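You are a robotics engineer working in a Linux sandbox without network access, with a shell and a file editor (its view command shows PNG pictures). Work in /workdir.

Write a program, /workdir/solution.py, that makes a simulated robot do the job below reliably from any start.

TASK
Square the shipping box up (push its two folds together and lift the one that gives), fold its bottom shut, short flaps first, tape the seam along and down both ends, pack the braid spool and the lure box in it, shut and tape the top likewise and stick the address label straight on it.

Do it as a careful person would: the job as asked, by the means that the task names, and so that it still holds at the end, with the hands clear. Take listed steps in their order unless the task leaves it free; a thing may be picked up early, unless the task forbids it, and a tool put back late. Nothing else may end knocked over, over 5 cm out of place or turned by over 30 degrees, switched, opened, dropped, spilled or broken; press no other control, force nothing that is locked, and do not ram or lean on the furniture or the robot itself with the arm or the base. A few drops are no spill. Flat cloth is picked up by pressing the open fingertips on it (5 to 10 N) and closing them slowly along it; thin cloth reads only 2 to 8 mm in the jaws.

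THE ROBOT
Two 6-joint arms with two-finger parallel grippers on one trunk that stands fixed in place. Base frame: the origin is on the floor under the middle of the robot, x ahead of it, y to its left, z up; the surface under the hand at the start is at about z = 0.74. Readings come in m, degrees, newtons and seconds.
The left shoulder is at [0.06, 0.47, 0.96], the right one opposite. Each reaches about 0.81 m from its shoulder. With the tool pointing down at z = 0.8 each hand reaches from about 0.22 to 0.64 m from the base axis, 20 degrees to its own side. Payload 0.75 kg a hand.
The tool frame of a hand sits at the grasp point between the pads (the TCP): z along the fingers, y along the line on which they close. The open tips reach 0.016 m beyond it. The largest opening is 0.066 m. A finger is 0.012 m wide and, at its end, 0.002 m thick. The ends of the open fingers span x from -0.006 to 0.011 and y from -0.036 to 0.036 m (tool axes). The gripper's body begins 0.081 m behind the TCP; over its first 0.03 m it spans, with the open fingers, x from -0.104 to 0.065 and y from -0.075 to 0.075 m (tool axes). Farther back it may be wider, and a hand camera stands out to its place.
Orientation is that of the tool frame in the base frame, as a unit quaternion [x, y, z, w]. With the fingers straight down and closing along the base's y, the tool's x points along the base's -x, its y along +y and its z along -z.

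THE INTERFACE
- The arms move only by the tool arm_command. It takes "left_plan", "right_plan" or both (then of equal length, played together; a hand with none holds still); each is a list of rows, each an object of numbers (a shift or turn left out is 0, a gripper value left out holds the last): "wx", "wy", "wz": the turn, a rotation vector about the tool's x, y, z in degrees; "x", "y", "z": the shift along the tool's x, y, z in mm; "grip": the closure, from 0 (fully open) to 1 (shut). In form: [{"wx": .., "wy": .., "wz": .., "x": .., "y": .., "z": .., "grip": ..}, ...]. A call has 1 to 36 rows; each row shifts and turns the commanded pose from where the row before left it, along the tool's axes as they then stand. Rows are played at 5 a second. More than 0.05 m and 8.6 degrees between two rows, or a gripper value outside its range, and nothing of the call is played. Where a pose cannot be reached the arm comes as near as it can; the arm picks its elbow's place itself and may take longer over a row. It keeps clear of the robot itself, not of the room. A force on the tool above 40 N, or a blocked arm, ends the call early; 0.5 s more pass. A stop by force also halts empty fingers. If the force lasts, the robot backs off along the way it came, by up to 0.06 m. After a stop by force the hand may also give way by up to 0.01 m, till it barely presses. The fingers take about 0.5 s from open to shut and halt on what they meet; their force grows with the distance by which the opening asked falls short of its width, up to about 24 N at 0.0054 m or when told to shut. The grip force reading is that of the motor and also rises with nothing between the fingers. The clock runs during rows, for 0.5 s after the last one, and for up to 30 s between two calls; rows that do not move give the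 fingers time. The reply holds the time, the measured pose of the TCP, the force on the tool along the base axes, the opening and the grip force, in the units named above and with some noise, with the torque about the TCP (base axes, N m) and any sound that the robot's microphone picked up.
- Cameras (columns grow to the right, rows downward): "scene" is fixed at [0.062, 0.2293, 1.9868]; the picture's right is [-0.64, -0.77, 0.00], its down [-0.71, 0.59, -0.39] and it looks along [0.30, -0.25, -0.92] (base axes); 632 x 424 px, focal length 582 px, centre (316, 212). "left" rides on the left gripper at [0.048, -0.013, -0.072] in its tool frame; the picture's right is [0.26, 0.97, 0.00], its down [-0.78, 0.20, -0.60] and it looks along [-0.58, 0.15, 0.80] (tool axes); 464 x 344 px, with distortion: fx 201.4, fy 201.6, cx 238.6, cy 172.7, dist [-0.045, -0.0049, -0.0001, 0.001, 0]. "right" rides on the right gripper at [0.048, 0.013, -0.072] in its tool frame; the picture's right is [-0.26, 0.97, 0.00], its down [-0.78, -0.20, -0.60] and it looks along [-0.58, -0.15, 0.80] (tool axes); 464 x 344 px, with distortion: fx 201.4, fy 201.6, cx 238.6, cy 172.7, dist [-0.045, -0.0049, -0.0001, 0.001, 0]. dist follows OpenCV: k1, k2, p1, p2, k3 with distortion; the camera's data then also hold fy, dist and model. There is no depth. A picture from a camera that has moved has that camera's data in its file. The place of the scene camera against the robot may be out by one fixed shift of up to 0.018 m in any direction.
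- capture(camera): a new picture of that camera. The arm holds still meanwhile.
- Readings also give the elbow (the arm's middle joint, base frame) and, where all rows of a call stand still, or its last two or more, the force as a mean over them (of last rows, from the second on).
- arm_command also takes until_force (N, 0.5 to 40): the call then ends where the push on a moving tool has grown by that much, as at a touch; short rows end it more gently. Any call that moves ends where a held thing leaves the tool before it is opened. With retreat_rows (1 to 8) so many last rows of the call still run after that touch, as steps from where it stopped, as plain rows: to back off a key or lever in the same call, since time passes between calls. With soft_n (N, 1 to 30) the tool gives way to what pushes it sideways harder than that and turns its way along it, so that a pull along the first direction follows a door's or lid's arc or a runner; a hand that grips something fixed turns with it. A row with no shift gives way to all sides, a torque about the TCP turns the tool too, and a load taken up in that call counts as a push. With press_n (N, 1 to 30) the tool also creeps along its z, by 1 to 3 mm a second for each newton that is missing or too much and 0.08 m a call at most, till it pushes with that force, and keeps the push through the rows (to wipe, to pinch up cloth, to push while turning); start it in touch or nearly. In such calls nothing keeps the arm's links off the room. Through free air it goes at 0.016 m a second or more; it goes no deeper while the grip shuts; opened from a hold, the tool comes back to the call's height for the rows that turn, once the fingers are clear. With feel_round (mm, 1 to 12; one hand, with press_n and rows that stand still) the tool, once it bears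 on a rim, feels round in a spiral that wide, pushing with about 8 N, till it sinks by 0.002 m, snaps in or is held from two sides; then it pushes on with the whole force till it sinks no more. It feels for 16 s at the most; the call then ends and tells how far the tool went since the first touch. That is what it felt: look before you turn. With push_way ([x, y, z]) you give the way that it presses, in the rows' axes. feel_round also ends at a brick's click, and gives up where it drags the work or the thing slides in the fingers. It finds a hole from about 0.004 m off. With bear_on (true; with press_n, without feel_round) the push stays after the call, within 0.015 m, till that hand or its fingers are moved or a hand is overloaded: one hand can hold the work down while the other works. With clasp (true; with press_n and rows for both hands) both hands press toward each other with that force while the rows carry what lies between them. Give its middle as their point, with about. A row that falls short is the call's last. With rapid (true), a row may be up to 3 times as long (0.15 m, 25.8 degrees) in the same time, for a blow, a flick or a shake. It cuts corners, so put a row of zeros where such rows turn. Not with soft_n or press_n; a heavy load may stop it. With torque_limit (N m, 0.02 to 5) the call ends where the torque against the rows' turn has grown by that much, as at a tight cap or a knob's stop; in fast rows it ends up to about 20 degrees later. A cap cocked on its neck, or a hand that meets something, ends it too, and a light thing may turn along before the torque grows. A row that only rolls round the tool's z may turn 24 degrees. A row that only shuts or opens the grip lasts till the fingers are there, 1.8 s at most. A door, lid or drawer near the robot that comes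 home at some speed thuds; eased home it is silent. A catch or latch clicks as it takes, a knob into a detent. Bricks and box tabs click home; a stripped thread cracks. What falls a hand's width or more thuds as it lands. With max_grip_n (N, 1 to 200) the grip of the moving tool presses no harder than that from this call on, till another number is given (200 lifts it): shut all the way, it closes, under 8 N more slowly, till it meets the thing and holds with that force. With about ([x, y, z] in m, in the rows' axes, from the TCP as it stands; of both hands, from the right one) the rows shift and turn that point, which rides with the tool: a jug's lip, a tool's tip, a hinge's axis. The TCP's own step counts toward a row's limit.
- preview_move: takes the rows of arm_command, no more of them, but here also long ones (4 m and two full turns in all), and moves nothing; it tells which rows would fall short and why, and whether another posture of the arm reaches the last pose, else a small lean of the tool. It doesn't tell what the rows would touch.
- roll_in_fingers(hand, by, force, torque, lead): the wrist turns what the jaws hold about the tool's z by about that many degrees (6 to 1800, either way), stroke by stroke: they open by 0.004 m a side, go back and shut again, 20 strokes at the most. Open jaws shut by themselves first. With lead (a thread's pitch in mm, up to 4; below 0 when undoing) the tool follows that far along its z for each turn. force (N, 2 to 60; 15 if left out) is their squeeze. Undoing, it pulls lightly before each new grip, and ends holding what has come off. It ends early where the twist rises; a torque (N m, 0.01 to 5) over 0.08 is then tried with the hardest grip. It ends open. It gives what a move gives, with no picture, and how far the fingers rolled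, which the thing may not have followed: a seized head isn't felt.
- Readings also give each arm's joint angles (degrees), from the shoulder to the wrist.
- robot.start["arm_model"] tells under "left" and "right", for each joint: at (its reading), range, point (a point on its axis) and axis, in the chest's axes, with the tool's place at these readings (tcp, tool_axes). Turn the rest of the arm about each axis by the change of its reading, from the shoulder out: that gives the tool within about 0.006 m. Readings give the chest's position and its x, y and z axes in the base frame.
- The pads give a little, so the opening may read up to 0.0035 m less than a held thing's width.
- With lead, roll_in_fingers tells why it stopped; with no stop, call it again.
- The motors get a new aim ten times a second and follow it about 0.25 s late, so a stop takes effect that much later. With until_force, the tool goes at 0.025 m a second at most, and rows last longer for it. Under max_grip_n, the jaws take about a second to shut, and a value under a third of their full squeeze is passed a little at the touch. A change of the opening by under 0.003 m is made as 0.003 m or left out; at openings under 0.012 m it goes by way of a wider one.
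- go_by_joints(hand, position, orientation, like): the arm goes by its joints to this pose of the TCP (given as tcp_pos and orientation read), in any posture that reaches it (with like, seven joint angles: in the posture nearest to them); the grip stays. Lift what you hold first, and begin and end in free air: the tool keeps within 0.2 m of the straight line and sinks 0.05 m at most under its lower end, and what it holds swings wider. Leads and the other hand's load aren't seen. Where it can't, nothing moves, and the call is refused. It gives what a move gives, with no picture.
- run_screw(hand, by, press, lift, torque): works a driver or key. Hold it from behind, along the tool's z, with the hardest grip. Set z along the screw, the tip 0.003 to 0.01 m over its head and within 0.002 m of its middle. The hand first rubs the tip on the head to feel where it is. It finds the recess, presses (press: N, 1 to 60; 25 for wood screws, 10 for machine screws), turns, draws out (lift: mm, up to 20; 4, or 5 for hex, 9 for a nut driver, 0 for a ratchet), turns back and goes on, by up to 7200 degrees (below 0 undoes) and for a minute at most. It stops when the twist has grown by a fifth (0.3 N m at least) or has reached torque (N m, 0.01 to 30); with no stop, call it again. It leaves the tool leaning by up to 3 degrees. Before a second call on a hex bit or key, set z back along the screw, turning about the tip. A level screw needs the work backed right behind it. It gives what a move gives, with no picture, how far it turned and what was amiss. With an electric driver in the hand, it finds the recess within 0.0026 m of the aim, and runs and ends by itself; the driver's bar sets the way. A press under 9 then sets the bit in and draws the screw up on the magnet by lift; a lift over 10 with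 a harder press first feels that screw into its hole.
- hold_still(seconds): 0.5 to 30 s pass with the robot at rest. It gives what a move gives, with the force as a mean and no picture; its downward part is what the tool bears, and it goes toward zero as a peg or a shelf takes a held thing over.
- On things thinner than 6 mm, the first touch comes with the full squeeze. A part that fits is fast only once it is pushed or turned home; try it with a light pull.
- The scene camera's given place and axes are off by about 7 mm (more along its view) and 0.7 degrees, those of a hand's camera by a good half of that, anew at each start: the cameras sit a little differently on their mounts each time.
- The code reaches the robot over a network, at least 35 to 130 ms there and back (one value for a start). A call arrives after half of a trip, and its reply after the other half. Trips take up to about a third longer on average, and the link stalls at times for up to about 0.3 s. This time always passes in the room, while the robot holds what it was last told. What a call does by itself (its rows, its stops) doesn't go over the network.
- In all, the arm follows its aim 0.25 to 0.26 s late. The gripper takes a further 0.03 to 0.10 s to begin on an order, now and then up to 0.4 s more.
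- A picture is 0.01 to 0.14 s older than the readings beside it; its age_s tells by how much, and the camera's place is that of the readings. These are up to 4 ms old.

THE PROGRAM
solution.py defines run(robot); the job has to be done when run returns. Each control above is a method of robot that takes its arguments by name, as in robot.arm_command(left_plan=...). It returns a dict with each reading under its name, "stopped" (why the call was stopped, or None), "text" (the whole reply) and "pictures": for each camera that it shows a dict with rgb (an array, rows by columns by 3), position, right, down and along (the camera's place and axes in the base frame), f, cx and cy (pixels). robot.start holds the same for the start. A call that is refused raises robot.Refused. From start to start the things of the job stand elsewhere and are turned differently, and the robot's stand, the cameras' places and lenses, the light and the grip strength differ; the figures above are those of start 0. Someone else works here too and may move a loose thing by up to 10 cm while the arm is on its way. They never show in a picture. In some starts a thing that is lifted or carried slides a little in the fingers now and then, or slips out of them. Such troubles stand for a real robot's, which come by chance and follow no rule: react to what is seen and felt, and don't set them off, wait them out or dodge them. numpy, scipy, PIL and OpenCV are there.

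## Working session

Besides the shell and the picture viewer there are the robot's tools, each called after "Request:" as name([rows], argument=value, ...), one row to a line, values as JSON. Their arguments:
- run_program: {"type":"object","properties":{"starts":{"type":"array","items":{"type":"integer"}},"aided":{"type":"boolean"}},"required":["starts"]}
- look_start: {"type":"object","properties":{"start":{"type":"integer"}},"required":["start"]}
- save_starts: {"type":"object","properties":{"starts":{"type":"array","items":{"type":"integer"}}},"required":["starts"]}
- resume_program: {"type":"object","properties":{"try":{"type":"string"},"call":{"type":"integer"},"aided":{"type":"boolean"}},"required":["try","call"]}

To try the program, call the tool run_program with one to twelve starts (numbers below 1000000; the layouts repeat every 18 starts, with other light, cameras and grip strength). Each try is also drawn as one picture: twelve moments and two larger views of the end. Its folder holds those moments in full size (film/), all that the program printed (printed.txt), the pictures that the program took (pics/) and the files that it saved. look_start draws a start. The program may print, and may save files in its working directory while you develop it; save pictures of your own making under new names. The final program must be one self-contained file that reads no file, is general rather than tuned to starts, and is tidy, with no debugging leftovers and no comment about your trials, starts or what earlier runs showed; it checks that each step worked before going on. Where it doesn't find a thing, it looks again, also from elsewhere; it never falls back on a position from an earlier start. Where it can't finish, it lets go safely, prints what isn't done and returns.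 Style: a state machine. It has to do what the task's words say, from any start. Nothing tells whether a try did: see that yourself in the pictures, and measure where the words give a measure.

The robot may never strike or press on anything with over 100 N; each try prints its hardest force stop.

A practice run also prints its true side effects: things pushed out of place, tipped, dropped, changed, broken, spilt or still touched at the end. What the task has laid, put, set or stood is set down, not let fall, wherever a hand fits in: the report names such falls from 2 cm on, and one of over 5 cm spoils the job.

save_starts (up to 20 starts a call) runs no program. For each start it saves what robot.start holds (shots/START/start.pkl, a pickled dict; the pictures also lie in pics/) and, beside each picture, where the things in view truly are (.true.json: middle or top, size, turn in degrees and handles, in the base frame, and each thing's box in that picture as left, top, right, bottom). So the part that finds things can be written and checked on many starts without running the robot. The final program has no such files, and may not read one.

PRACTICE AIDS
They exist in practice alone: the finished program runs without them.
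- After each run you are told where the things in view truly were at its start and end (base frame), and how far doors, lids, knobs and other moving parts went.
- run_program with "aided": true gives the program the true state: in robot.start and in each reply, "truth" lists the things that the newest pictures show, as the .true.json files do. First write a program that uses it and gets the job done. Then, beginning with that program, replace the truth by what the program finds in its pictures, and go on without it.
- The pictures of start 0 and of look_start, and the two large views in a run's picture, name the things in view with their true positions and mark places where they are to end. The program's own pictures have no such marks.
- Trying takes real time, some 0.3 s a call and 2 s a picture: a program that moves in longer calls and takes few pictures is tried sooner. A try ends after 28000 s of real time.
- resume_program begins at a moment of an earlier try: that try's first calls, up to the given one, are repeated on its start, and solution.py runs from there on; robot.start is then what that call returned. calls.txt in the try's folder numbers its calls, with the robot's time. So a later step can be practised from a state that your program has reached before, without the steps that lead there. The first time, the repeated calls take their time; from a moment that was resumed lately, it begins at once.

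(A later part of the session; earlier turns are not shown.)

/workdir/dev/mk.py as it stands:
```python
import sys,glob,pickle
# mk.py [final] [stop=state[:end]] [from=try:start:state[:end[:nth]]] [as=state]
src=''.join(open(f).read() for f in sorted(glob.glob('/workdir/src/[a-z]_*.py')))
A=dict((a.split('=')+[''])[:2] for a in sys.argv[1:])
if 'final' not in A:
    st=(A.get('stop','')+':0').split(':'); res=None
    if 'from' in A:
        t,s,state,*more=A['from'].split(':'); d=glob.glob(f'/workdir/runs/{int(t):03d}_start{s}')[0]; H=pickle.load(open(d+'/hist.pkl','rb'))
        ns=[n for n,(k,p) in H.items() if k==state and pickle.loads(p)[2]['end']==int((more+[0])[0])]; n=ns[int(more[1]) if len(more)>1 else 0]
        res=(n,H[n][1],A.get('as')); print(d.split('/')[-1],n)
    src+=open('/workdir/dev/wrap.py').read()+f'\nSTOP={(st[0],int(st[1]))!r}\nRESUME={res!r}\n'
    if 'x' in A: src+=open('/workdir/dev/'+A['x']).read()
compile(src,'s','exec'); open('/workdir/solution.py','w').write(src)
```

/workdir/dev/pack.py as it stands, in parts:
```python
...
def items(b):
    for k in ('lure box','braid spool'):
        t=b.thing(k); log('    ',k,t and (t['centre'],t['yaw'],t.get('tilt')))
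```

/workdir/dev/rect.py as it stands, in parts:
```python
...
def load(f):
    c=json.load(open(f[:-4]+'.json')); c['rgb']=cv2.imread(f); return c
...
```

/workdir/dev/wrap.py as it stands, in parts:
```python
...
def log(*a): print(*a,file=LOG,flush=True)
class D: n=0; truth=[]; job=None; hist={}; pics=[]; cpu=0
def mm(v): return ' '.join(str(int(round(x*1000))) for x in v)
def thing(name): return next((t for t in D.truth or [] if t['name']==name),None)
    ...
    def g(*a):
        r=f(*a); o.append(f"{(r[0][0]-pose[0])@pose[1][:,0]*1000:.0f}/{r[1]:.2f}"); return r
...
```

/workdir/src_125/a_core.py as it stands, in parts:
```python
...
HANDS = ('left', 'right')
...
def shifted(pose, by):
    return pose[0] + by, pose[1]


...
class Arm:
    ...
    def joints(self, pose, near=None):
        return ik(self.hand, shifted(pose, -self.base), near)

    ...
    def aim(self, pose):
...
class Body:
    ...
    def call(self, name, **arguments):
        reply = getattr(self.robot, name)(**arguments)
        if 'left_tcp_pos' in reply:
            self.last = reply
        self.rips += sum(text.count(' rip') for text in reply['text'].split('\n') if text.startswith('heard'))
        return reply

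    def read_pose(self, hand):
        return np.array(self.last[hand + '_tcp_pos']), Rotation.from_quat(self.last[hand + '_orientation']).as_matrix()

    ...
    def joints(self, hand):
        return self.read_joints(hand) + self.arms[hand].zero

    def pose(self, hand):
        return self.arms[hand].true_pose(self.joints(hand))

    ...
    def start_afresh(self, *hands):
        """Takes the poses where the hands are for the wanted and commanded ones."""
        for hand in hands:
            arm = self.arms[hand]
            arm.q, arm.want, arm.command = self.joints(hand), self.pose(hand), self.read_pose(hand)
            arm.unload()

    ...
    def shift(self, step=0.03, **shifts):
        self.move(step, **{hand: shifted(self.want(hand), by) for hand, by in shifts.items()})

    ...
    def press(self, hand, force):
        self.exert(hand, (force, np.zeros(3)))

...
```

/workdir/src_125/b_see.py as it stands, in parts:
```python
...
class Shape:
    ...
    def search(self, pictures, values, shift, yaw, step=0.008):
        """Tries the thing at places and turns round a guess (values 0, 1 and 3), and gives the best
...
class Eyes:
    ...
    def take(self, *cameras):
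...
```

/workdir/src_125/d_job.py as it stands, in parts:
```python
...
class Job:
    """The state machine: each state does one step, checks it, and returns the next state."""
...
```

View /tmp/a.png

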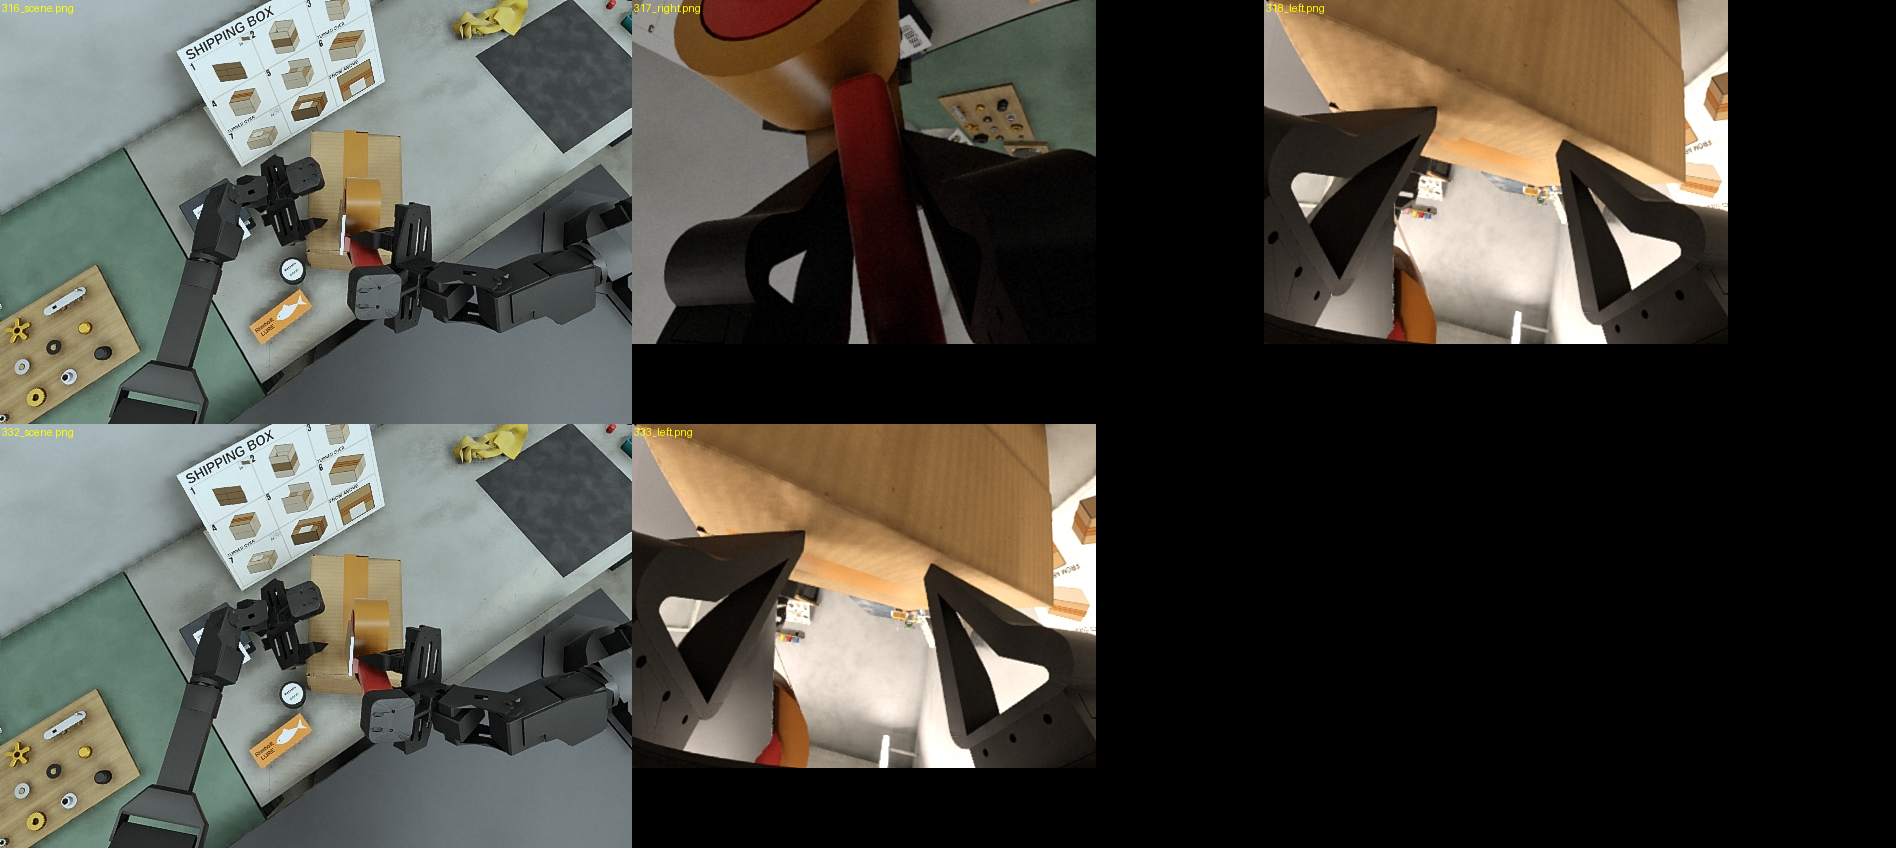

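```bash
cd /workdir && d=runs/127_start222/pics; C=@170,70,460,290; python3 - <<'EOF'
from PIL import Image, ImageDraw
d='runs/127_start222/pics/'
fs='340_scene 349_left 356_scene 365_left 369_left 372_scene 373_left 384_scene 394_scene 405_left 411_scene 421_left 425_left 428_scene 429_left 439_scene'.split()
sh=Image.new('RGB',(1760,4*326))
for i,f in enumerate(fs):
    im=Image.open(d+f+'.png').convert('RGB')
    if 'scene' in f: im=im.crop((190,90,460,290))
    im=im.resize((440,326),Image.LANCZOS); ImageDraw.Draw(im).text((3,3),f,fill=(255,0,0))
    sh.paste(im,(i%4*440,i//4*326))
sh.save('/tmp/a.png')
EOF
sed -n '303,346p' runs/127_start222/calls.txt | tr '\n' ';'; dev/R 128 222 297 330
```

```text
303 640.4 s capture;304 648.4 s arm_command;305 650.4 s arm_command;306 650.5 s capture;307 650.6 s capture;308 655.9 s arm_command;309 657.6 s arm_command;310 657.7 s capture;311 658.7 s arm_command;312 660.3 s arm_command;313 665.9 s arm_command;314 667.8 s arm_command;315 670.6 s arm_command;316 676.4 s arm_command;317 676.5 s capture;318 676.7 s capture;319 676.8 s capture;320 685.2 s arm_command;321 687.8 s arm_command;322 688.0 s capture;323 688.1 s capture;324 695.6 s arm_command;325 697.2 s arm_command;326 697.3 s capture;327 698.3 s arm_command;328 699.9 s arm_command;329 702.7 s arm_command;330 703.1 s capture;331 706.0 s arm_command;332 708.6 s arm_command;333 708.7 s capture;334 708.8 s capture;335 710.9 s arm_command;336 712.5 s arm_command;337 713.5 s arm_command;338 714.3 s arm_command;339 715.7 s arm_command;340 719.5 s arm_command;341 723.1 s arm_command;342 725.9 s arm_command;343 728.1 s arm_command;344 734.2 s arm_command;345 734.3 s capture;346 734.4 s capture;#297 |l 360 55 977 e 2 2 -3 |r 360 -234 957 e -1 -1 -3 || 368 -90 792 y-1 c92 [1 1 1 -1 90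 90 90 90]
== place_box end 1
#298 |l 283 94 1020 e 1 0 -2 |r 321 -228 1092 e -1 1 1
      seen 369 -87 793 y0 c92 [2 3 2 -2 90 90 90 90]
      TAPE missing -60 0 False
#302 |r 298 -521 1082 e -2 -1 2 || 369 -90 792 y-1 c92 [1 1 1 -1 90 90 ? 90]
== pick_item end 1
#303 |l 362 245 1018 e 1 1 0 || 369 -90 792 y-1 c92 [1 1 1 -1 90 ? ? ?]
      thing 402 120 740 71
      thing 547 164 815 -3
      thing 301 191 740 0
#306 |l 394 99 969 e -1 0 -1 || 368 -90 792 y-1 c92 [1 1 1 -1 90 90 90 90]
#307 |l 393 99 844 e -2 1 -1
#308 |l 396 100 843 e 1 1 -1
#309 |l 397 98 844 e 2 0 -1
      thing 403 120 740 71
#311 |l 395 98 814 e 0 0 -1 || 369 -90 793 y-1 c92 [1 1 ? -1 90 90 90 90]
#312 |l 394 98 769 e -1 0 0
#313 |l 393 98 767 e -2 0 -3 w43.9 L 404 120 757 y-110 t0
      GAS left 12/0.67 -43/0.12 50/0.67 True
#315 |l 396 98 985 e 1 0 -4 w43.9 L 409 119 976 y-110 t1 || 369 -90 792 y-1 c92 [1 1 1 -1 90 90 ? 90]
== place_item end 1
#316 |l 413 -19 989 e 0 -1 0 w43.9 L 418 3 976 y-92 t11 || 368 -90 792 y-1 c92 [1 1 1 -1 90 90 90 90]
      seen 370 -87 793 y-0 c92 [2 3 2 -2 90 90 90 90]
#319 |l 411 -107 981 e -2 -1 -2 w43.9 LIMl 0 L 416 -86 967 y-92 t13
#320 |l 413 -108 920 e 1 -2 6 w43.9 LIMl 0 L 417 -85 908 y-91 t10
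#321 |l 409 -105 886 e -1 -1 2 w43.9 LIMl 0 L 412 -81 876 y-91 t9
#322 |l 409 -106 853 e -3 1 -4 w43.9 LIMl 1 L 413 -83 844 y-91 t8
#323 |l 414 -113 836 e 0 -3 4 w43.9 LIMl 0 L 417 -89 825 y-91 t9
#324 |l 411 -109 803 e -3 1 -2 w43.9 LIMl 1 L 414 -85 793 y-91 t8
#325 |l 411 -109 776 e -3 2 -3 w44.2 LIMl 1 L 414 -85 766 y-91 t7 || 369 -90 792 y-1 c92 [1 1 1 -1 90 90 90 90]
#326 |l 414 -112 777 e 0 -2 -1 w43.9 LIMl 1 L 416 -88 767 y-91 t8
#327 |l 412 -111 773 e -2 0 -5 w55.9 LIMl 1 L 419 -88 765 y-91 t0
#328 |l 407 -102 888 e -1 0 -7 w55.9 LIMl 1 L 418 -88 765 y-91 t0
#329 |l 415 -81 977 e 1 -2 -7 w55.9 LIMl 1
== pick_item end 1
#330 |l 361 244 1016 e 1 0 -1 || 369 -90 792 y-1 c92 [1 1 1 -1 90 ? ? ?]
```

View /tmp/a.png

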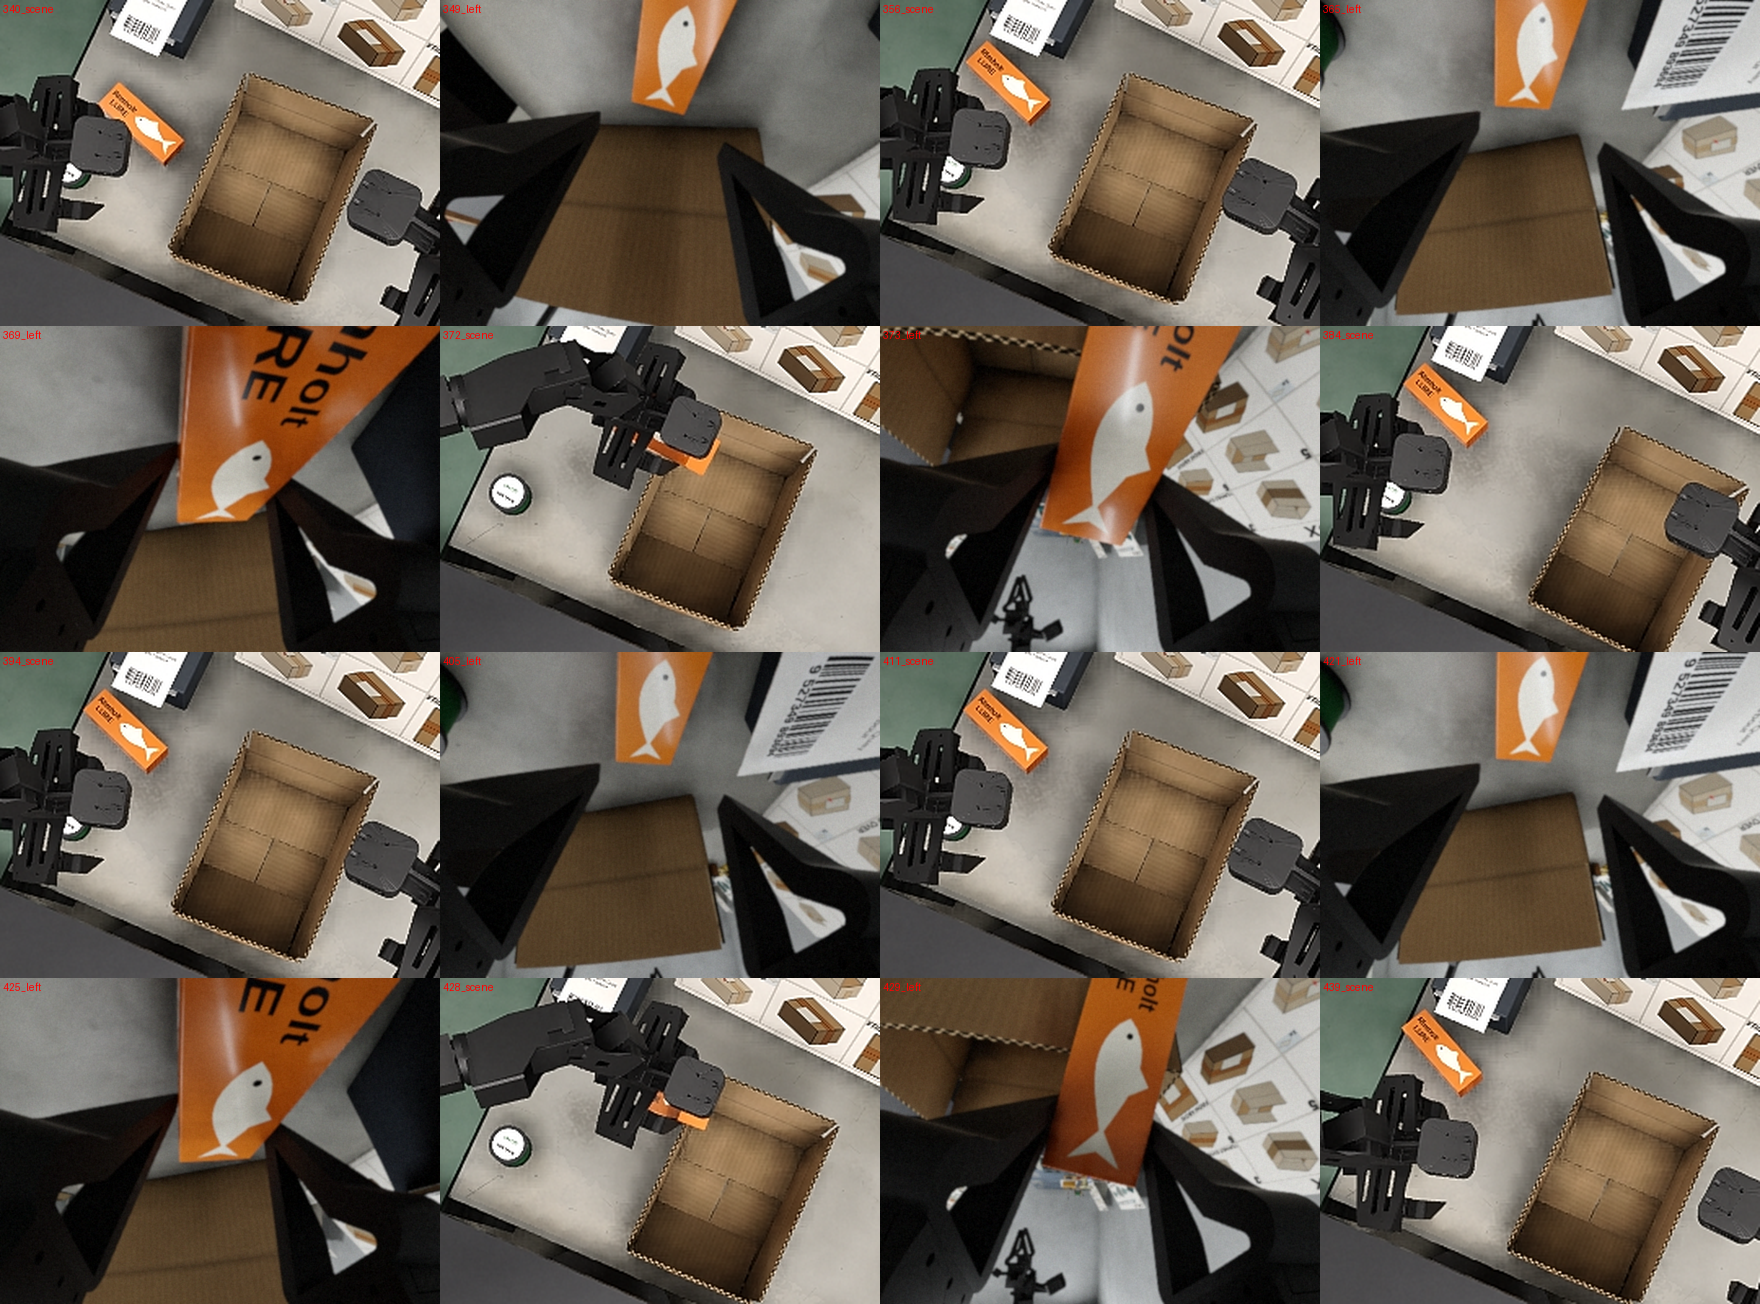

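```bash
cd /workdir && sed -n '362,400p' runs/127_start222/calls.txt | sed 's/arm_command/a/; s/ s / /' | tr '\n' ';'; grep -n "def item_grip" -A10 src/c_poses.py; cat > dev/x_probe.py <<'EOF'

def probe(self):
    body=self.body
    body.start_afresh(*HANDS)
    self.state='pick_item'
    self.eyes.take('scene','left')
    log(body.pose('left'))
    for k in range(8):
        d=body.read_pose('left')[1].T@Z*12
        body.call('arm_command',left_plan=[dict(x=d[0],y=d[1],z=d[2])])
        t=thing('address label'); log('   label',mm(t['centre']),t['yaw'],t['tilt'])
    self.eyes.take('scene','left')
Job.probe=probe
EOF
python3 dev/mk.py from=128:222:pick_item:1 as=probe x=x_probe.py
```

```text
362 775.7 a;363 777.4 a;364 778.4 a;365 779.4 a;366 779.5 capture;367 780.6 a;368 782.3 a;369 783.7 a;370 786.6 a;371 792.7 a;372 792.8 capture;373 792.9 capture;374 793.0 capture;375 801.1 a;376 803.1 a;377 803.2 capture;378 803.4 capture;379 810.7 a;380 812.3 a;381 813.3 a;382 813.4 capture;383 814.5 a;384 816.1 a;385 818.8 a;386 818.9 capture;387 821.8 a;388 824.6 a;389 824.7 capture;390 824.8 capture;391 827.8 a;392 831.8 a;393 832.7 a;394 834.0 a;395 836.2 a;396 838.8 a;397 839.6 go_by_joints;398 840.4 go_by_joints;399 846.9 a;400 847.0 capture;195:def item_grip(place, offset, turned, leaning, tilt):
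196-    """The left hand on an item, so far from its middle; it leans so much more than it must, and tilts to one side."""
197-    toward = rot(Z, turned) @ place[1][:, 0]
198-    return at(place[0] - offset * toward + 0.015 * Z, rot(toward, tilt) @ facing(toward, 25 + leaning))
199-
200-
201-def roomiest(place, offset, symmetry, solids, enough):
202-    """The angles of the grip on an item that has the most room, to the blocks and to the arm's limits."""
203-    def room(angles):
204-        pose = item_grip(place, offset, *angles)
205-        free = 1000 * min(clearance(hand_points(pose) + up * Z, solids) for up in (0, 0.025, 0.05))
128_start222 302
```

Request:
resume_program(try="127_start222", call=329, aided=true)

```text
start 222: the program ran to its end; ended at 711 s after 12 calls; force stops 0; side effects: order lure is still touched; picture: runs/130_start222/film.png
truly, at the start (base frame, m): shipping box middle [0.329, -0.102, 0.742], turned -75.0 degrees; braid spool middle [0.303, 0.188, 0.76], turned 84.0 degrees; shipping box inside top [0.286, -0.114, 0.828], turned -75.0 degrees; lure box middle [0.405, 0.12, 0.757], turned -109.0 degrees; address label middle [0.552, 0.164, 0.815], turned -93.0 degrees; shipping box left wall middle [0.32, -0.069, 0.749], turned to 2.0 degrees (shut 90.0, open 0.0); shipping box left bottom flap middle [0.233, -0.092, 0.749], turned to 0.0 degrees (shut 90.0, open 0.0); shipping box front bottom flap middle [0.239, -0.127, 0.742], turned to 0.0 degrees (shut 90.0, open 0.0); shipping box left top flap middle [0.407, -0.045, 0.749], turned to 0.0 degrees (shut 90.0, open 0.0); shipping box front top flap middle [0.42, -0.078, 0.742], turned to 0.0 degrees (shut 90.0, open 0.0); shipping box back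 wall middle [0.374, -0.266, 0.752], turned to 178.0 degrees (shut 90.0, open 0.0); label feeder middle [0.578, 0.163, 0.777], turned -93.0 degrees; shipping box back bottom flap middle [0.283, -0.291, 0.752], turned to 0.0 degrees (shut 90.0, open 0.0); shipping box back top flap middle [0.464, -0.242, 0.752], turned to 0.0 degrees (shut 90.0, open 0.0); black crank grip middle [0.43, 0.485, 0.766], turned -90.0 degrees; leaflet middle [0.713, -0.15, 0.873], turned -94.0 degrees
truly, at the end (base frame, m): shipping box middle [0.364, -0.003, 0.792], turned 0.0 degrees; braid spool middle [0.303, 0.188, 0.76], turned 84.0 degrees; shipping box inside top [0.364, -0.089, 0.748], turned 0.0 degrees; lure box middle [0.449, 0.171, 0.833], turned -116.0 degrees; address label middle [0.552, 0.164, 0.815], turned -93.0 degrees; label feeder middle [0.578, 0.163, 0.777], turned -93.0 degrees; shipping box front top flap middle [0.364, -0.003, 0.886], turned to 0.4 degrees (shut 90.0, open 0.0); shipping box front bottom flap middle [0.364, -0.046, 0.742], turned to 90.2 degrees (shut 90.0, open 0.0); shipping box right top flap middle [0.488, -0.09, 0.882], turned to 0.7 degrees (shut 90.0, open 0.0); shipping box right wall middle [0.489, -0.09, 0.792], turned to 87.9 degrees (shut 90.0, open 0.0); shipping box right bottom flap middle [0.445, -0.091, 0.746], turned to 89.9 degrees (shut 90.0, open 0.0); shipping box left bottom flap middle [0.288, -0.088, 0.746], turned to 89.9 degrees (shut 90.0, open 0.0); shipping box left top flap middle [0.244, -0.089, 0.882], turned to -1.2 degrees (shut 90.0, open 0.0); shipping box back bottom flap middle [0.369, -0.133, 0.742], turned to 90.1 degrees (shut 90.0, open 0.0); shipping box left wall middle [0.245, -0.089, 0.792],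 turned to 87.9 degrees (shut 90.0, open 0.0); shipping box back top flap middle [0.369, -0.176, 0.886], turned to 0.7 degrees (shut 90.0, open 0.0)
truly, parts that move: shipping box left wall turns from 90 (shut) to 0 (open) degrees: 2 at the start, 2 to 135 on the way, 87.9 at the end; shipping box left bottom flap turns from 90 (shut) to 0 (open) degrees: 0 at the start, 0 to 143.9 on the way, 89.9 at the end; shipping box front bottom flap turns from 90 (shut) to 0 (open) degrees: 0 at the start, -11.1 to 90.3 on the way, 90.2 at the end; shipping box left top flap turns from 90 (shut) to 0 (open) degrees: 0 at the start, -1.5 to 0 on the way, -1.2 at the end; shipping box front top flap turns from 90 (shut) to 0 (open) degrees: 0 at the start, -1.4 to 6.5 on the way, 0.4 at the end; shipping box back wall turns from 90 (shut) to 0 (open) degrees: 178 at the start, 45 to 178 on the way, 92.1 at the end; shipping box back bottom flap turns from 90 (shut) to 0 (open) degrees: 0 at the start, -13.4 to 90.3 on the way, 90.1 at the end; shipping box back top flap turns from 90 (shut) to 0 (open) degrees: 0 at the start, -1.7 to 3.8 on the way, 0.7 at the end
Not done: pack the box, fold the top shut, tape the top, stick the label on
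```

```bash
cd /workdir && cut -c1-130 runs/130_start222/log.txt
```

```text
== probe end 1 at call 302 cpu 1
#303 cap scene
#304 cap left
(array([0.43760845, 0.14145082, 0.7681433 ]), array([[ 0.42829182,  0.90212367,  0.05233545],
       [ 0.80561744, -0.35495715, -0.47432685],
       [-0.40932464,  0.24531266, -0.87879181]]))
#305 t705 |l 435 145 768 e -3 3 0 F 2 -1 -2 w47.5 g10 B 303 188 760 y84 t0 L 451 168 758 y-113 t1 || 367 -90 793 yaw -0 up -1.00 c
   label 552 164 815 -93.0 0
#306 t706 |l 434 145 778 e -4 4 10 F 3 -3 -5 w46.6 g9 L 452 168 765 y-116 t5
   label 552 164 815 -93.0 0
#307 t706 |l 435 145 789 e -3 4 21 F 4 -4 -6 w46.6 g10 L 453 167 776 y-116 t5
   label 552 164 815 -93.0 0
#308 t707 |l 434 146 801 e -3 5 33 F 4 -1 -5 w46.6 g10 L 452 168 788 y-116 t5
   label 552 164 815 -93.0 0
#309 t708 |l 433 147 812 e -4 5 44 F 2 -1 -5 w46.6 g10 L 451 169 799 y-116 t5
   label 552 164 815 -93.0 0
#310 t709 |l 432 148 823 e -6 7 55 F 1 -1 -4 w46.6 g10 L 450 170 810 y-116 t5
   label 552 164 815 -93.0 0
#311 t710 |l 430 149 834 e -7 8 66 F 1 -0 -5 w46.6 g10 L 449 171 821 y-116 t5
   label 552 164 815 -93.0 0
#312 t710 |l 430 149 846 e -7 8 78 F 1 0 -6 w46.6 g10 L 449 171 833 y-116 t5 || 367 -89 792 yaw -0 up -1.00 c92 [0 1 1 -1 90 90 90
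   label 552 164 815 -93.0 0
#313 cap scene
#314 cap left
```

```bash
cd /workdir && sed -i "s/\.T@Z\*12/.T@V(2.5*(k<3),0,12)/" dev/x_probe.py && python3 dev/mk.py from=128:222:pick_item:1 as=probe x=x_probe.py
```

```text
128_start222 302
```

Request:
resume_program(try="127_start222", call=329, aided=true)

```text
start 222: the program ran to its end; ended at 712 s after 12 calls; force stops 0; side effects: order lure is still touched; picture: runs/131_start222/film.png
truly, at the start (base frame, m): shipping box middle [0.329, -0.102, 0.742], turned -75.0 degrees; braid spool middle [0.303, 0.188, 0.76], turned 84.0 degrees; shipping box inside top [0.286, -0.114, 0.828], turned -75.0 degrees; lure box middle [0.405, 0.12, 0.757], turned -109.0 degrees; address label middle [0.552, 0.164, 0.815], turned -93.0 degrees; shipping box left wall middle [0.32, -0.069, 0.749], turned to 2.0 degrees (shut 90.0, open 0.0); shipping box left bottom flap middle [0.233, -0.092, 0.749], turned to 0.0 degrees (shut 90.0, open 0.0); shipping box front bottom flap middle [0.239, -0.127, 0.742], turned to 0.0 degrees (shut 90.0, open 0.0); shipping box left top flap middle [0.407, -0.045, 0.749], turned to 0.0 degrees (shut 90.0, open 0.0); shipping box front top flap middle [0.42, -0.078, 0.742], turned to 0.0 degrees (shut 90.0, open 0.0); shipping box back wall middle [0.374, -0.266, 0.752], turned to 178.0 degrees (shut 90.0, open 0.0); label feeder middle [0.578, 0.163, 0.777], turned -93.0 degrees; shipping box back bottom flap middle [0.283, -0.291, 0.752], turned to 0.0 degrees (shut 90.0, open 0.0); shipping box back top flap middle [0.464, -0.242, 0.752], turned to 0.0 degrees (shut 90.0, open 0.0); black crank grip middle [0.43, 0.485, 0.766], turned -90.0 degrees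; leaflet middle [0.713, -0.15, 0.873], turned -94.0 degrees
truly, at the end (base frame, m): shipping box middle [0.364, -0.003, 0.792], turned 0.0 degrees; braid spool middle [0.303, 0.188, 0.76], turned 84.0 degrees; shipping box inside top [0.364, -0.089, 0.748], turned 0.0 degrees; lure box middle [0.455, 0.172, 0.833], turned -115.0 degrees; address label middle [0.552, 0.164, 0.815], turned -93.0 degrees; label feeder middle [0.578, 0.163, 0.777], turned -93.0 degrees; shipping box front top flap middle [0.364, -0.003, 0.886], turned to 0.4 degrees (shut 90.0, open 0.0); shipping box front bottom flap middle [0.364, -0.046, 0.742], turned to 90.2 degrees (shut 90.0, open 0.0); shipping box right top flap middle [0.488, -0.09, 0.882], turned to 0.7 degrees (shut 90.0, open 0.0); shipping box right wall middle [0.489, -0.09, 0.792], turned to 87.9 degrees (shut 90.0, open 0.0); shipping box right bottom flap middle [0.445, -0.091, 0.746], turned to 89.9 degrees (shut 90.0, open 0.0); shipping box left bottom flap middle [0.288, -0.088, 0.746], turned to 89.9 degrees (shut 90.0, open 0.0); shipping box back bottom flap middle [0.369, -0.133, 0.742], turned to 90.1 degrees (shut 90.0, open 0.0); shipping box left top flap middle [0.244, -0.089, 0.882], turned to -1.2 degrees (shut 90.0, open 0.0); shipping box left wall middle [0.245, -0.089, 0.792], turned to 87.9 degrees (shut 90.0, open 0.0); shipping box back top flap middle [0.369, -0.176, 0.886], turned to 0.7 degrees (shut 90.0, open 0.0)
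truly, parts that move: shipping box left wall turns from 90 (shut) to 0 (open) degrees: 2 at the start, 2 to 87.9 on the way, 87.9 at the end; shipping box left bottom flap turns from 90 (shut) to 0 (open) degrees: 0 at the start, 0 to 89.9 on the way, 89.9 at the end; shipping box front bottom flap turns from 90 (shut) to 0 (open) degrees: 0 at the start, 0 to 90.2 on the way, 90.2 at the end; shipping box left top flap turns from 90 (shut) to 0 (open) degrees: 0 at the start, -1.2 to 0 on the way, -1.2 at the end; shipping box front top flap turns from 90 (shut) to 0 (open) degrees: 0 at the start, 0 to 0.4 on the way, 0.4 at the end; shipping box back wall turns from 90 (shut) to 0 (open) degrees: 178 at the start, 92.1 to 178 on the way, 92.1 at the end; shipping box back bottom flap turns from 90 (shut) to 0 (open) degrees: 0 at the start, 0 to 90.1 on the way, 90.1 at the end; shipping box back top flap turns from 90 (shut) to 0 (open) degrees: 0 at the start, 0 to 0.7 on the way, 0.7 at the end
Not done: pack the box, fold the top shut, tape the top, stick the label on
```

```bash
cd /workdir && cut -c1-100 runs/131_start222/log.txt | grep '|l'
```

```text
#305 t705 |l 436 145 769 e -2 3 1 F -0 -1 -2 w47.3 g10 B 303 188 760 y84 t0 L 452 168 758 y-113 t2 |
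#306 t706 |l 435 146 775 e -2 5 7 F -2 -0 -5 w46.6 g10 L 453 169 763 y-115 t3
#307 t707 |l 438 147 786 e 0 6 18 F 1 -0 -5 w46.6 g10 L 456 170 774 y-115 t3
#308 t708 |l 438 148 798 e 0 6 29 F -1 -0 -6 w46.6 g10 L 456 170 785 y-115 t3
#309 t709 |l 438 148 810 e 0 6 42 F 0 -0 -5 w46.6 g10 L 456 170 798 y-115 t3
#310 t710 |l 438 148 822 e 0 7 54 F -1 0 -6 w46.6 g10 L 456 170 810 y-115 t3
#311 t710 |l 438 149 833 e 0 7 65 F -0 0 -5 w46.6 g10 L 456 171 821 y-115 t3
#312 t711 |l 437 150 845 e 0 8 77 F -0 -0 -5 w46.6 g10 L 455 172 833 y-115 t3 || 367 -89 792 yaw -0 
```

```bash
cd /workdir && cat > dev/x_probe.py <<'EOF'

def probe(self):
    body=self.body
    body.start_afresh(*HANDS)
    self.state='pick_item'
    self.eyes.take('scene','left')
    log(body.pose('left'))
    for k in range(4):
        body.call('arm_command',left_plan=[dict(x=0)]*3)
Job.probe=probe
EOF
python3 dev/mk.py from=128:222:pick_item:1 as=probe x=x_probe.py
```

```text
128_start222 302
```

Request:
resume_program(try="127_start222", call=331, aided=true)

```text
start 222: the program ran to its end; ended at 711 s after 6 calls; force stops 0; side effects: order lure is still touched; picture: runs/132_start222/film.png
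truly, at the start (base frame, m): shipping box middle [0.329, -0.102, 0.742], turned -75.0 degrees; braid spool middle [0.303, 0.188, 0.76], turned 84.0 degrees; shipping box inside top [0.286, -0.114, 0.828], turned -75.0 degrees; lure box middle [0.405, 0.12, 0.757], turned -109.0 degrees; address label middle [0.552, 0.164, 0.815], turned -93.0 degrees; shipping box left wall middle [0.32, -0.069, 0.749], turned to 2.0 degrees (shut 90.0, open 0.0); shipping box left bottom flap middle [0.233, -0.092, 0.749], turned to 0.0 degrees (shut 90.0, open 0.0); shipping box front bottom flap middle [0.239, -0.127, 0.742], turned to 0.0 degrees (shut 90.0, open 0.0); shipping box left top flap middle [0.407, -0.045, 0.749], turned to 0.0 degrees (shut 90.0, open 0.0); shipping box front top flap middle [0.42, -0.078, 0.742], turned to 0.0 degrees (shut 90.0, open 0.0); shipping box back wall middle [0.374, -0.266, 0.752], turned to 178.0 degrees (shut 90.0, open 0.0); label feeder middle [0.578, 0.163, 0.777], turned -93.0 degrees; shipping box back bottom flap middle [0.283, -0.291, 0.752], turned to 0.0 degrees (shut 90.0, open 0.0); shipping box back top flap middle [0.464, -0.242, 0.752], turned to 0.0 degrees (shut 90.0, open 0.0); black crank grip middle [0.43, 0.485, 0.766], turned -90.0 degrees; leaflet middle [0.713, -0.15, 0.873], turned -94.0 degrees
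truly, at the end (base frame, m): shipping box middle [0.364, -0.003, 0.792], turned 0.0 degrees; braid spool middle [0.303, 0.188, 0.76], turned 84.0 degrees; shipping box inside top [0.364, -0.089, 0.748], turned 0.0 degrees; lure box middle [0.461, 0.158, 0.96], turned -125.0 degrees; address label middle [0.552, 0.164, 0.815], turned -93.0 degrees; shipping box front top flap middle [0.364, -0.003, 0.886], turned to 0.4 degrees (shut 90.0, open 0.0); label feeder middle [0.578, 0.163, 0.777], turned -93.0 degrees; shipping box right top flap middle [0.488, -0.09, 0.882], turned to 0.7 degrees (shut 90.0, open 0.0); shipping box right wall middle [0.489, -0.09, 0.792], turned to 87.9 degrees (shut 90.0, open 0.0); shipping box front bottom flap middle [0.364, -0.046, 0.742], turned to 90.2 degrees (shut 90.0, open 0.0); shipping box left top flap middle [0.244, -0.089, 0.882], turned to -1.2 degrees (shut 90.0, open 0.0); shipping box right bottom flap middle [0.445, -0.091, 0.746], turned to 89.9 degrees (shut 90.0, open 0.0); shipping box back top flap middle [0.369, -0.176, 0.886], turned to 0.7 degrees (shut 90.0, open 0.0); red tape gun middle [0.429, -0.535, 0.769], turned -2.0 degrees; shipping box left wall middle [0.245, -0.089, 0.792], turned to 87.9 degrees (shut 90.0, open 0.0); shipping box left bottom flap middle [0.288, -0.088, 0.746], turned to 89.9 degrees (shut 90.0, open 0.0)
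truly, parts that move: shipping box left wall turns from 90 (shut) to 0 (open) degrees: 2 at the start, 2 to 87.9 on the way, 87.9 at the end; shipping box left bottom flap turns from 90 (shut) to 0 (open) degrees: 0 at the start, 0 to 89.9 on the way, 89.9 at the end; shipping box front bottom flap turns from 90 (shut) to 0 (open) degrees: 0 at the start, 0 to 90.2 on the way, 90.2 at the end; shipping box left top flap turns from 90 (shut) to 0 (open) degrees: 0 at the start, -1.2 to 0 on the way, -1.2 at the end; shipping box front top flap turns from 90 (shut) to 0 (open) degrees: 0 at the start, 0 to 0.4 on the way, 0.4 at the end; shipping box back wall turns from 90 (shut) to 0 (open) degrees: 178 at the start, 92.1 to 178 on the way, 92.1 at the end; shipping box back bottom flap turns from 90 (shut) to 0 (open) degrees: 0 at the start, 0 to 90.1 on the way, 90.1 at the end; shipping box back top flap turns from 90 (shut) to 0 (open) degrees: 0 at the start, 0 to 0.7 on the way, 0.7 at the end
Not done: pack the box, fold the top shut, tape the top, stick the label on
```

```bash
cd /workdir && cut -c1-110 runs/132_start222/log.txt | grep '|l'
```

```text
#305 t707 |l 439 142 985 e 0 0 0 F 1 -1 -5 w45.1 g10 B 303 188 760 y84 t0 L 461 158 960 y-125 t33 || 367 -90 7
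#306 t709 |l 439 142 985 e 0 0 0 F 2 -1 -5 w45.1 g9
#307 t710 |l 439 142 985 e 0 0 0 F 0 -0 -4 w45.1 g10
#308 t711 |l 439 142 985 e 0 0 0 F 0 -0 -5 w45.1 g10
```

```bash
cd /workdir && cat > dev/x_probe.py <<'EOF'

def probe(self):
    body=self.body
    body.start_afresh(*HANDS)
    arm=body.arms['left']
    arm.way=np.sign(arm.q-arm.joints(shifted(arm.want,0.01*Z))); arm.aim(arm.want)
    self.state='pick_item'
    self.eyes.take('scene','left')
    body.press('left', Z)
    for k in range(5): body.shift(0.02,left=0.02*Z)
Job.probe=probe
EOF
python3 dev/mk.py from=128:222:pick_item:1 as=probe x=x_probe.py
```

```text
128_start222 302
```

Request:
resume_program(try="127_start222", call=329, aided=true)

```text
start 222: the program ran to its end; ended at 709 s after 7 calls; force stops 0; side effects: order lure is still touched; picture: runs/133_start222/film.png
truly, at the start (base frame, m): shipping box middle [0.329, -0.102, 0.742], turned -75.0 degrees; braid spool middle [0.303, 0.188, 0.76], turned 84.0 degrees; shipping box inside top [0.286, -0.114, 0.828], turned -75.0 degrees; lure box middle [0.405, 0.12, 0.757], turned -109.0 degrees; address label middle [0.552, 0.164, 0.815], turned -93.0 degrees; shipping box left wall middle [0.32, -0.069, 0.749], turned to 2.0 degrees (shut 90.0, open 0.0); shipping box left bottom flap middle [0.233, -0.092, 0.749], turned to 0.0 degrees (shut 90.0, open 0.0); shipping box front bottom flap middle [0.239, -0.127, 0.742], turned to 0.0 degrees (shut 90.0, open 0.0); shipping box left top flap middle [0.407, -0.045, 0.749], turned to 0.0 degrees (shut 90.0, open 0.0); shipping box front top flap middle [0.42, -0.078, 0.742], turned to 0.0 degrees (shut 90.0, open 0.0); shipping box back wall middle [0.374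, -0.266, 0.752], turned to 178.0 degrees (shut 90.0, open 0.0); label feeder middle [0.578, 0.163, 0.777], turned -93.0 degrees; shipping box back bottom flap middle [0.283, -0.291, 0.752], turned to 0.0 degrees (shut 90.0, open 0.0); shipping box back top flap middle [0.464, -0.242, 0.752], turned to 0.0 degrees (shut 90.0, open 0.0); black crank grip middle [0.43, 0.485, 0.766], turned -90.0 degrees; leaflet middle [0.713, -0.15, 0.873], turned -94.0 degrees
truly, at the end (base frame, m): shipping box middle [0.364, -0.003, 0.792], turned 0.0 degrees; braid spool middle [0.303, 0.188, 0.76], turned 84.0 degrees; shipping box inside top [0.364, -0.089, 0.748], turned 0.0 degrees; lure box middle [0.455, 0.167, 0.847], turned -117.0 degrees; address label middle [0.553, 0.163, 0.823], turned -93.0 degrees; shipping box front top flap middle [0.364, -0.003, 0.886], turned to 0.4 degrees (shut 90.0, open 0.0); label feeder middle [0.578, 0.163, 0.777], turned -93.0 degrees; shipping box front bottom flap middle [0.364, -0.046, 0.742], turned to 90.2 degrees (shut 90.0, open 0.0); shipping box right top flap middle [0.488, -0.09, 0.882], turned to 0.7 degrees (shut 90.0, open 0.0); shipping box right wall middle [0.489, -0.09, 0.792], turned to 87.9 degrees (shut 90.0, open 0.0); shipping box right bottom flap middle [0.445, -0.091, 0.746], turned to 89.9 degrees (shut 90.0, open 0.0); shipping box left bottom flap middle [0.288, -0.088, 0.746], turned to 89.9 degrees (shut 90.0, open 0.0); shipping box left top flap middle [0.244, -0.089, 0.882], turned to -1.2 degrees (shut 90.0, open 0.0); shipping box back bottom flap middle [0.369, -0.133, 0.742], turned to 90.1 degrees (shut 90.0, open 0.0); shipping box left wall middle [0.245, -0.089, 0.792], turned to 87.9 degrees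 (shut 90.0, open 0.0); shipping box back top flap middle [0.369, -0.176, 0.886], turned to 0.7 degrees (shut 90.0, open 0.0)
truly, parts that move: shipping box left wall turns from 90 (shut) to 0 (open) degrees: 2 at the start, 2 to 87.9 on the way, 87.9 at the end; shipping box left bottom flap turns from 90 (shut) to 0 (open) degrees: 0 at the start, 0 to 89.9 on the way, 89.9 at the end; shipping box front bottom flap turns from 90 (shut) to 0 (open) degrees: 0 at the start, 0 to 90.2 on the way, 90.2 at the end; shipping box left top flap turns from 90 (shut) to 0 (open) degrees: 0 at the start, -1.2 to 0 on the way, -1.2 at the end; shipping box front top flap turns from 90 (shut) to 0 (open) degrees: 0 at the start, 0 to 0.4 on the way, 0.4 at the end; shipping box back wall turns from 90 (shut) to 0 (open) degrees: 178 at the start, 92.1 to 178 on the way, 92.1 at the end; shipping box back bottom flap turns from 90 (shut) to 0 (open) degrees: 0 at the start, 0 to 90.1 on the way, 90.1 at the end; shipping box back top flap turns from 90 (shut) to 0 (open) degrees: 0 at the start, 0 to 0.7 on the way, 0.7 at the end
Not done: pack the box, fold the top shut, tape the top, stick the label on
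```

```bash
cd /workdir && cut -c1-110 runs/133_start222/log.txt | grep '|l'
```

```text
#305 t705 |l 437 143 785 e -1 1 -3 F 4 -3 -4 w46.1 g10 B 303 188 760 y84 t0 L 455 164 770 y-117 t9 || 367 -90 
#306 t706 |l 434 144 802 e -3 2 -6 F -2 -0 -5 w46.1 g10 L 453 165 787 y-117 t9
#307 t707 |l 435 144 821 e -3 3 -7 F 0 0 -5 w46.1 g10 L 454 166 806 y-117 t9
#308 t708 |l 436 145 842 e -2 3 -7 F -0 -0 -6 w46.1 g10 L 455 166 827 y-117 t9 || 367 -89 792 yaw -0 up -1.00 
#309 t709 |l 436 145 862 e -2 4 -7 F -1 -1 -5 w46.1 g10 L 455 167 847 y-117 t9
```

```bash
cd /workdir && cat > dev/lure.py <<'EOF'
import sys,glob,re,pickle,numpy as np
for t in sys.argv[1:]:
  for d in sorted(glob.glob(f'/workdir/runs/{int(t):03d}_start*')):
    try: L=open(d+'/log.txt').read().split('\n'); H=pickle.load(open(d+'/hist.pkl','rb'))
    except FileNotFoundError: continue
    for n,(k,p) in H.items():
        if k!='place_item': continue
        J=pickle.loads(p)[2]
        if J['packed']: continue
        R=J['picked'][1]; ts=[]
        for l in L:
            if l.startswith('#') and n-3<=int(l.split()[0][1:])<=n+6:
                m=re.search(r' w(\S+) g(\d+).* L \S+ \S+ \S+ y\S+ t(\d+)',l)
                if m: ts.append(m[3]); w=m[1]; g=m[2]
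        print(t,d.split('start')[1].rjust(3),'tilt',round(np.degrees(np.arcsin(R[2,1]))),'lean',round(np.degrees(np.arcsin(-R[2,0]))),'w',w,'g',g,*ts[:5])
EOF
python3 dev/lure.py 111 115 120 122 125 128 | awk '$4!=0 || $11>3 || $12>3' ; python3 dev/lure.py 111 115 120 122 125 128 | wc -l
```

```text
111  38 tilt -7 lean 25 w 45.6 g 10 0 1 18 19 16
111  42 tilt 7 lean 25 w 45.3 g 9 0 0 7 10 4
111  52 tilt 0 lean 25 w 44.0 g 11 0 11 13 9 8
122  74 tilt -7 lean 25 w 45.4 g 9 0 1 17 18 15
122  79 tilt -14 lean 24 w 46.0 g 10 5 6 18 20 17
122  84 tilt 7 lean 25 w 45.1 g 11 0 0 6 10 3
125  85 tilt 0 lean 25 w 43.9 g 12 1 10 14 9 8
125  97 tilt -14 lean 24 w 46.8 g 12 0 3 21 22 19
128 200 tilt -7 lean 25 w 45.4 g 10 0 0 17 18 16
47
```

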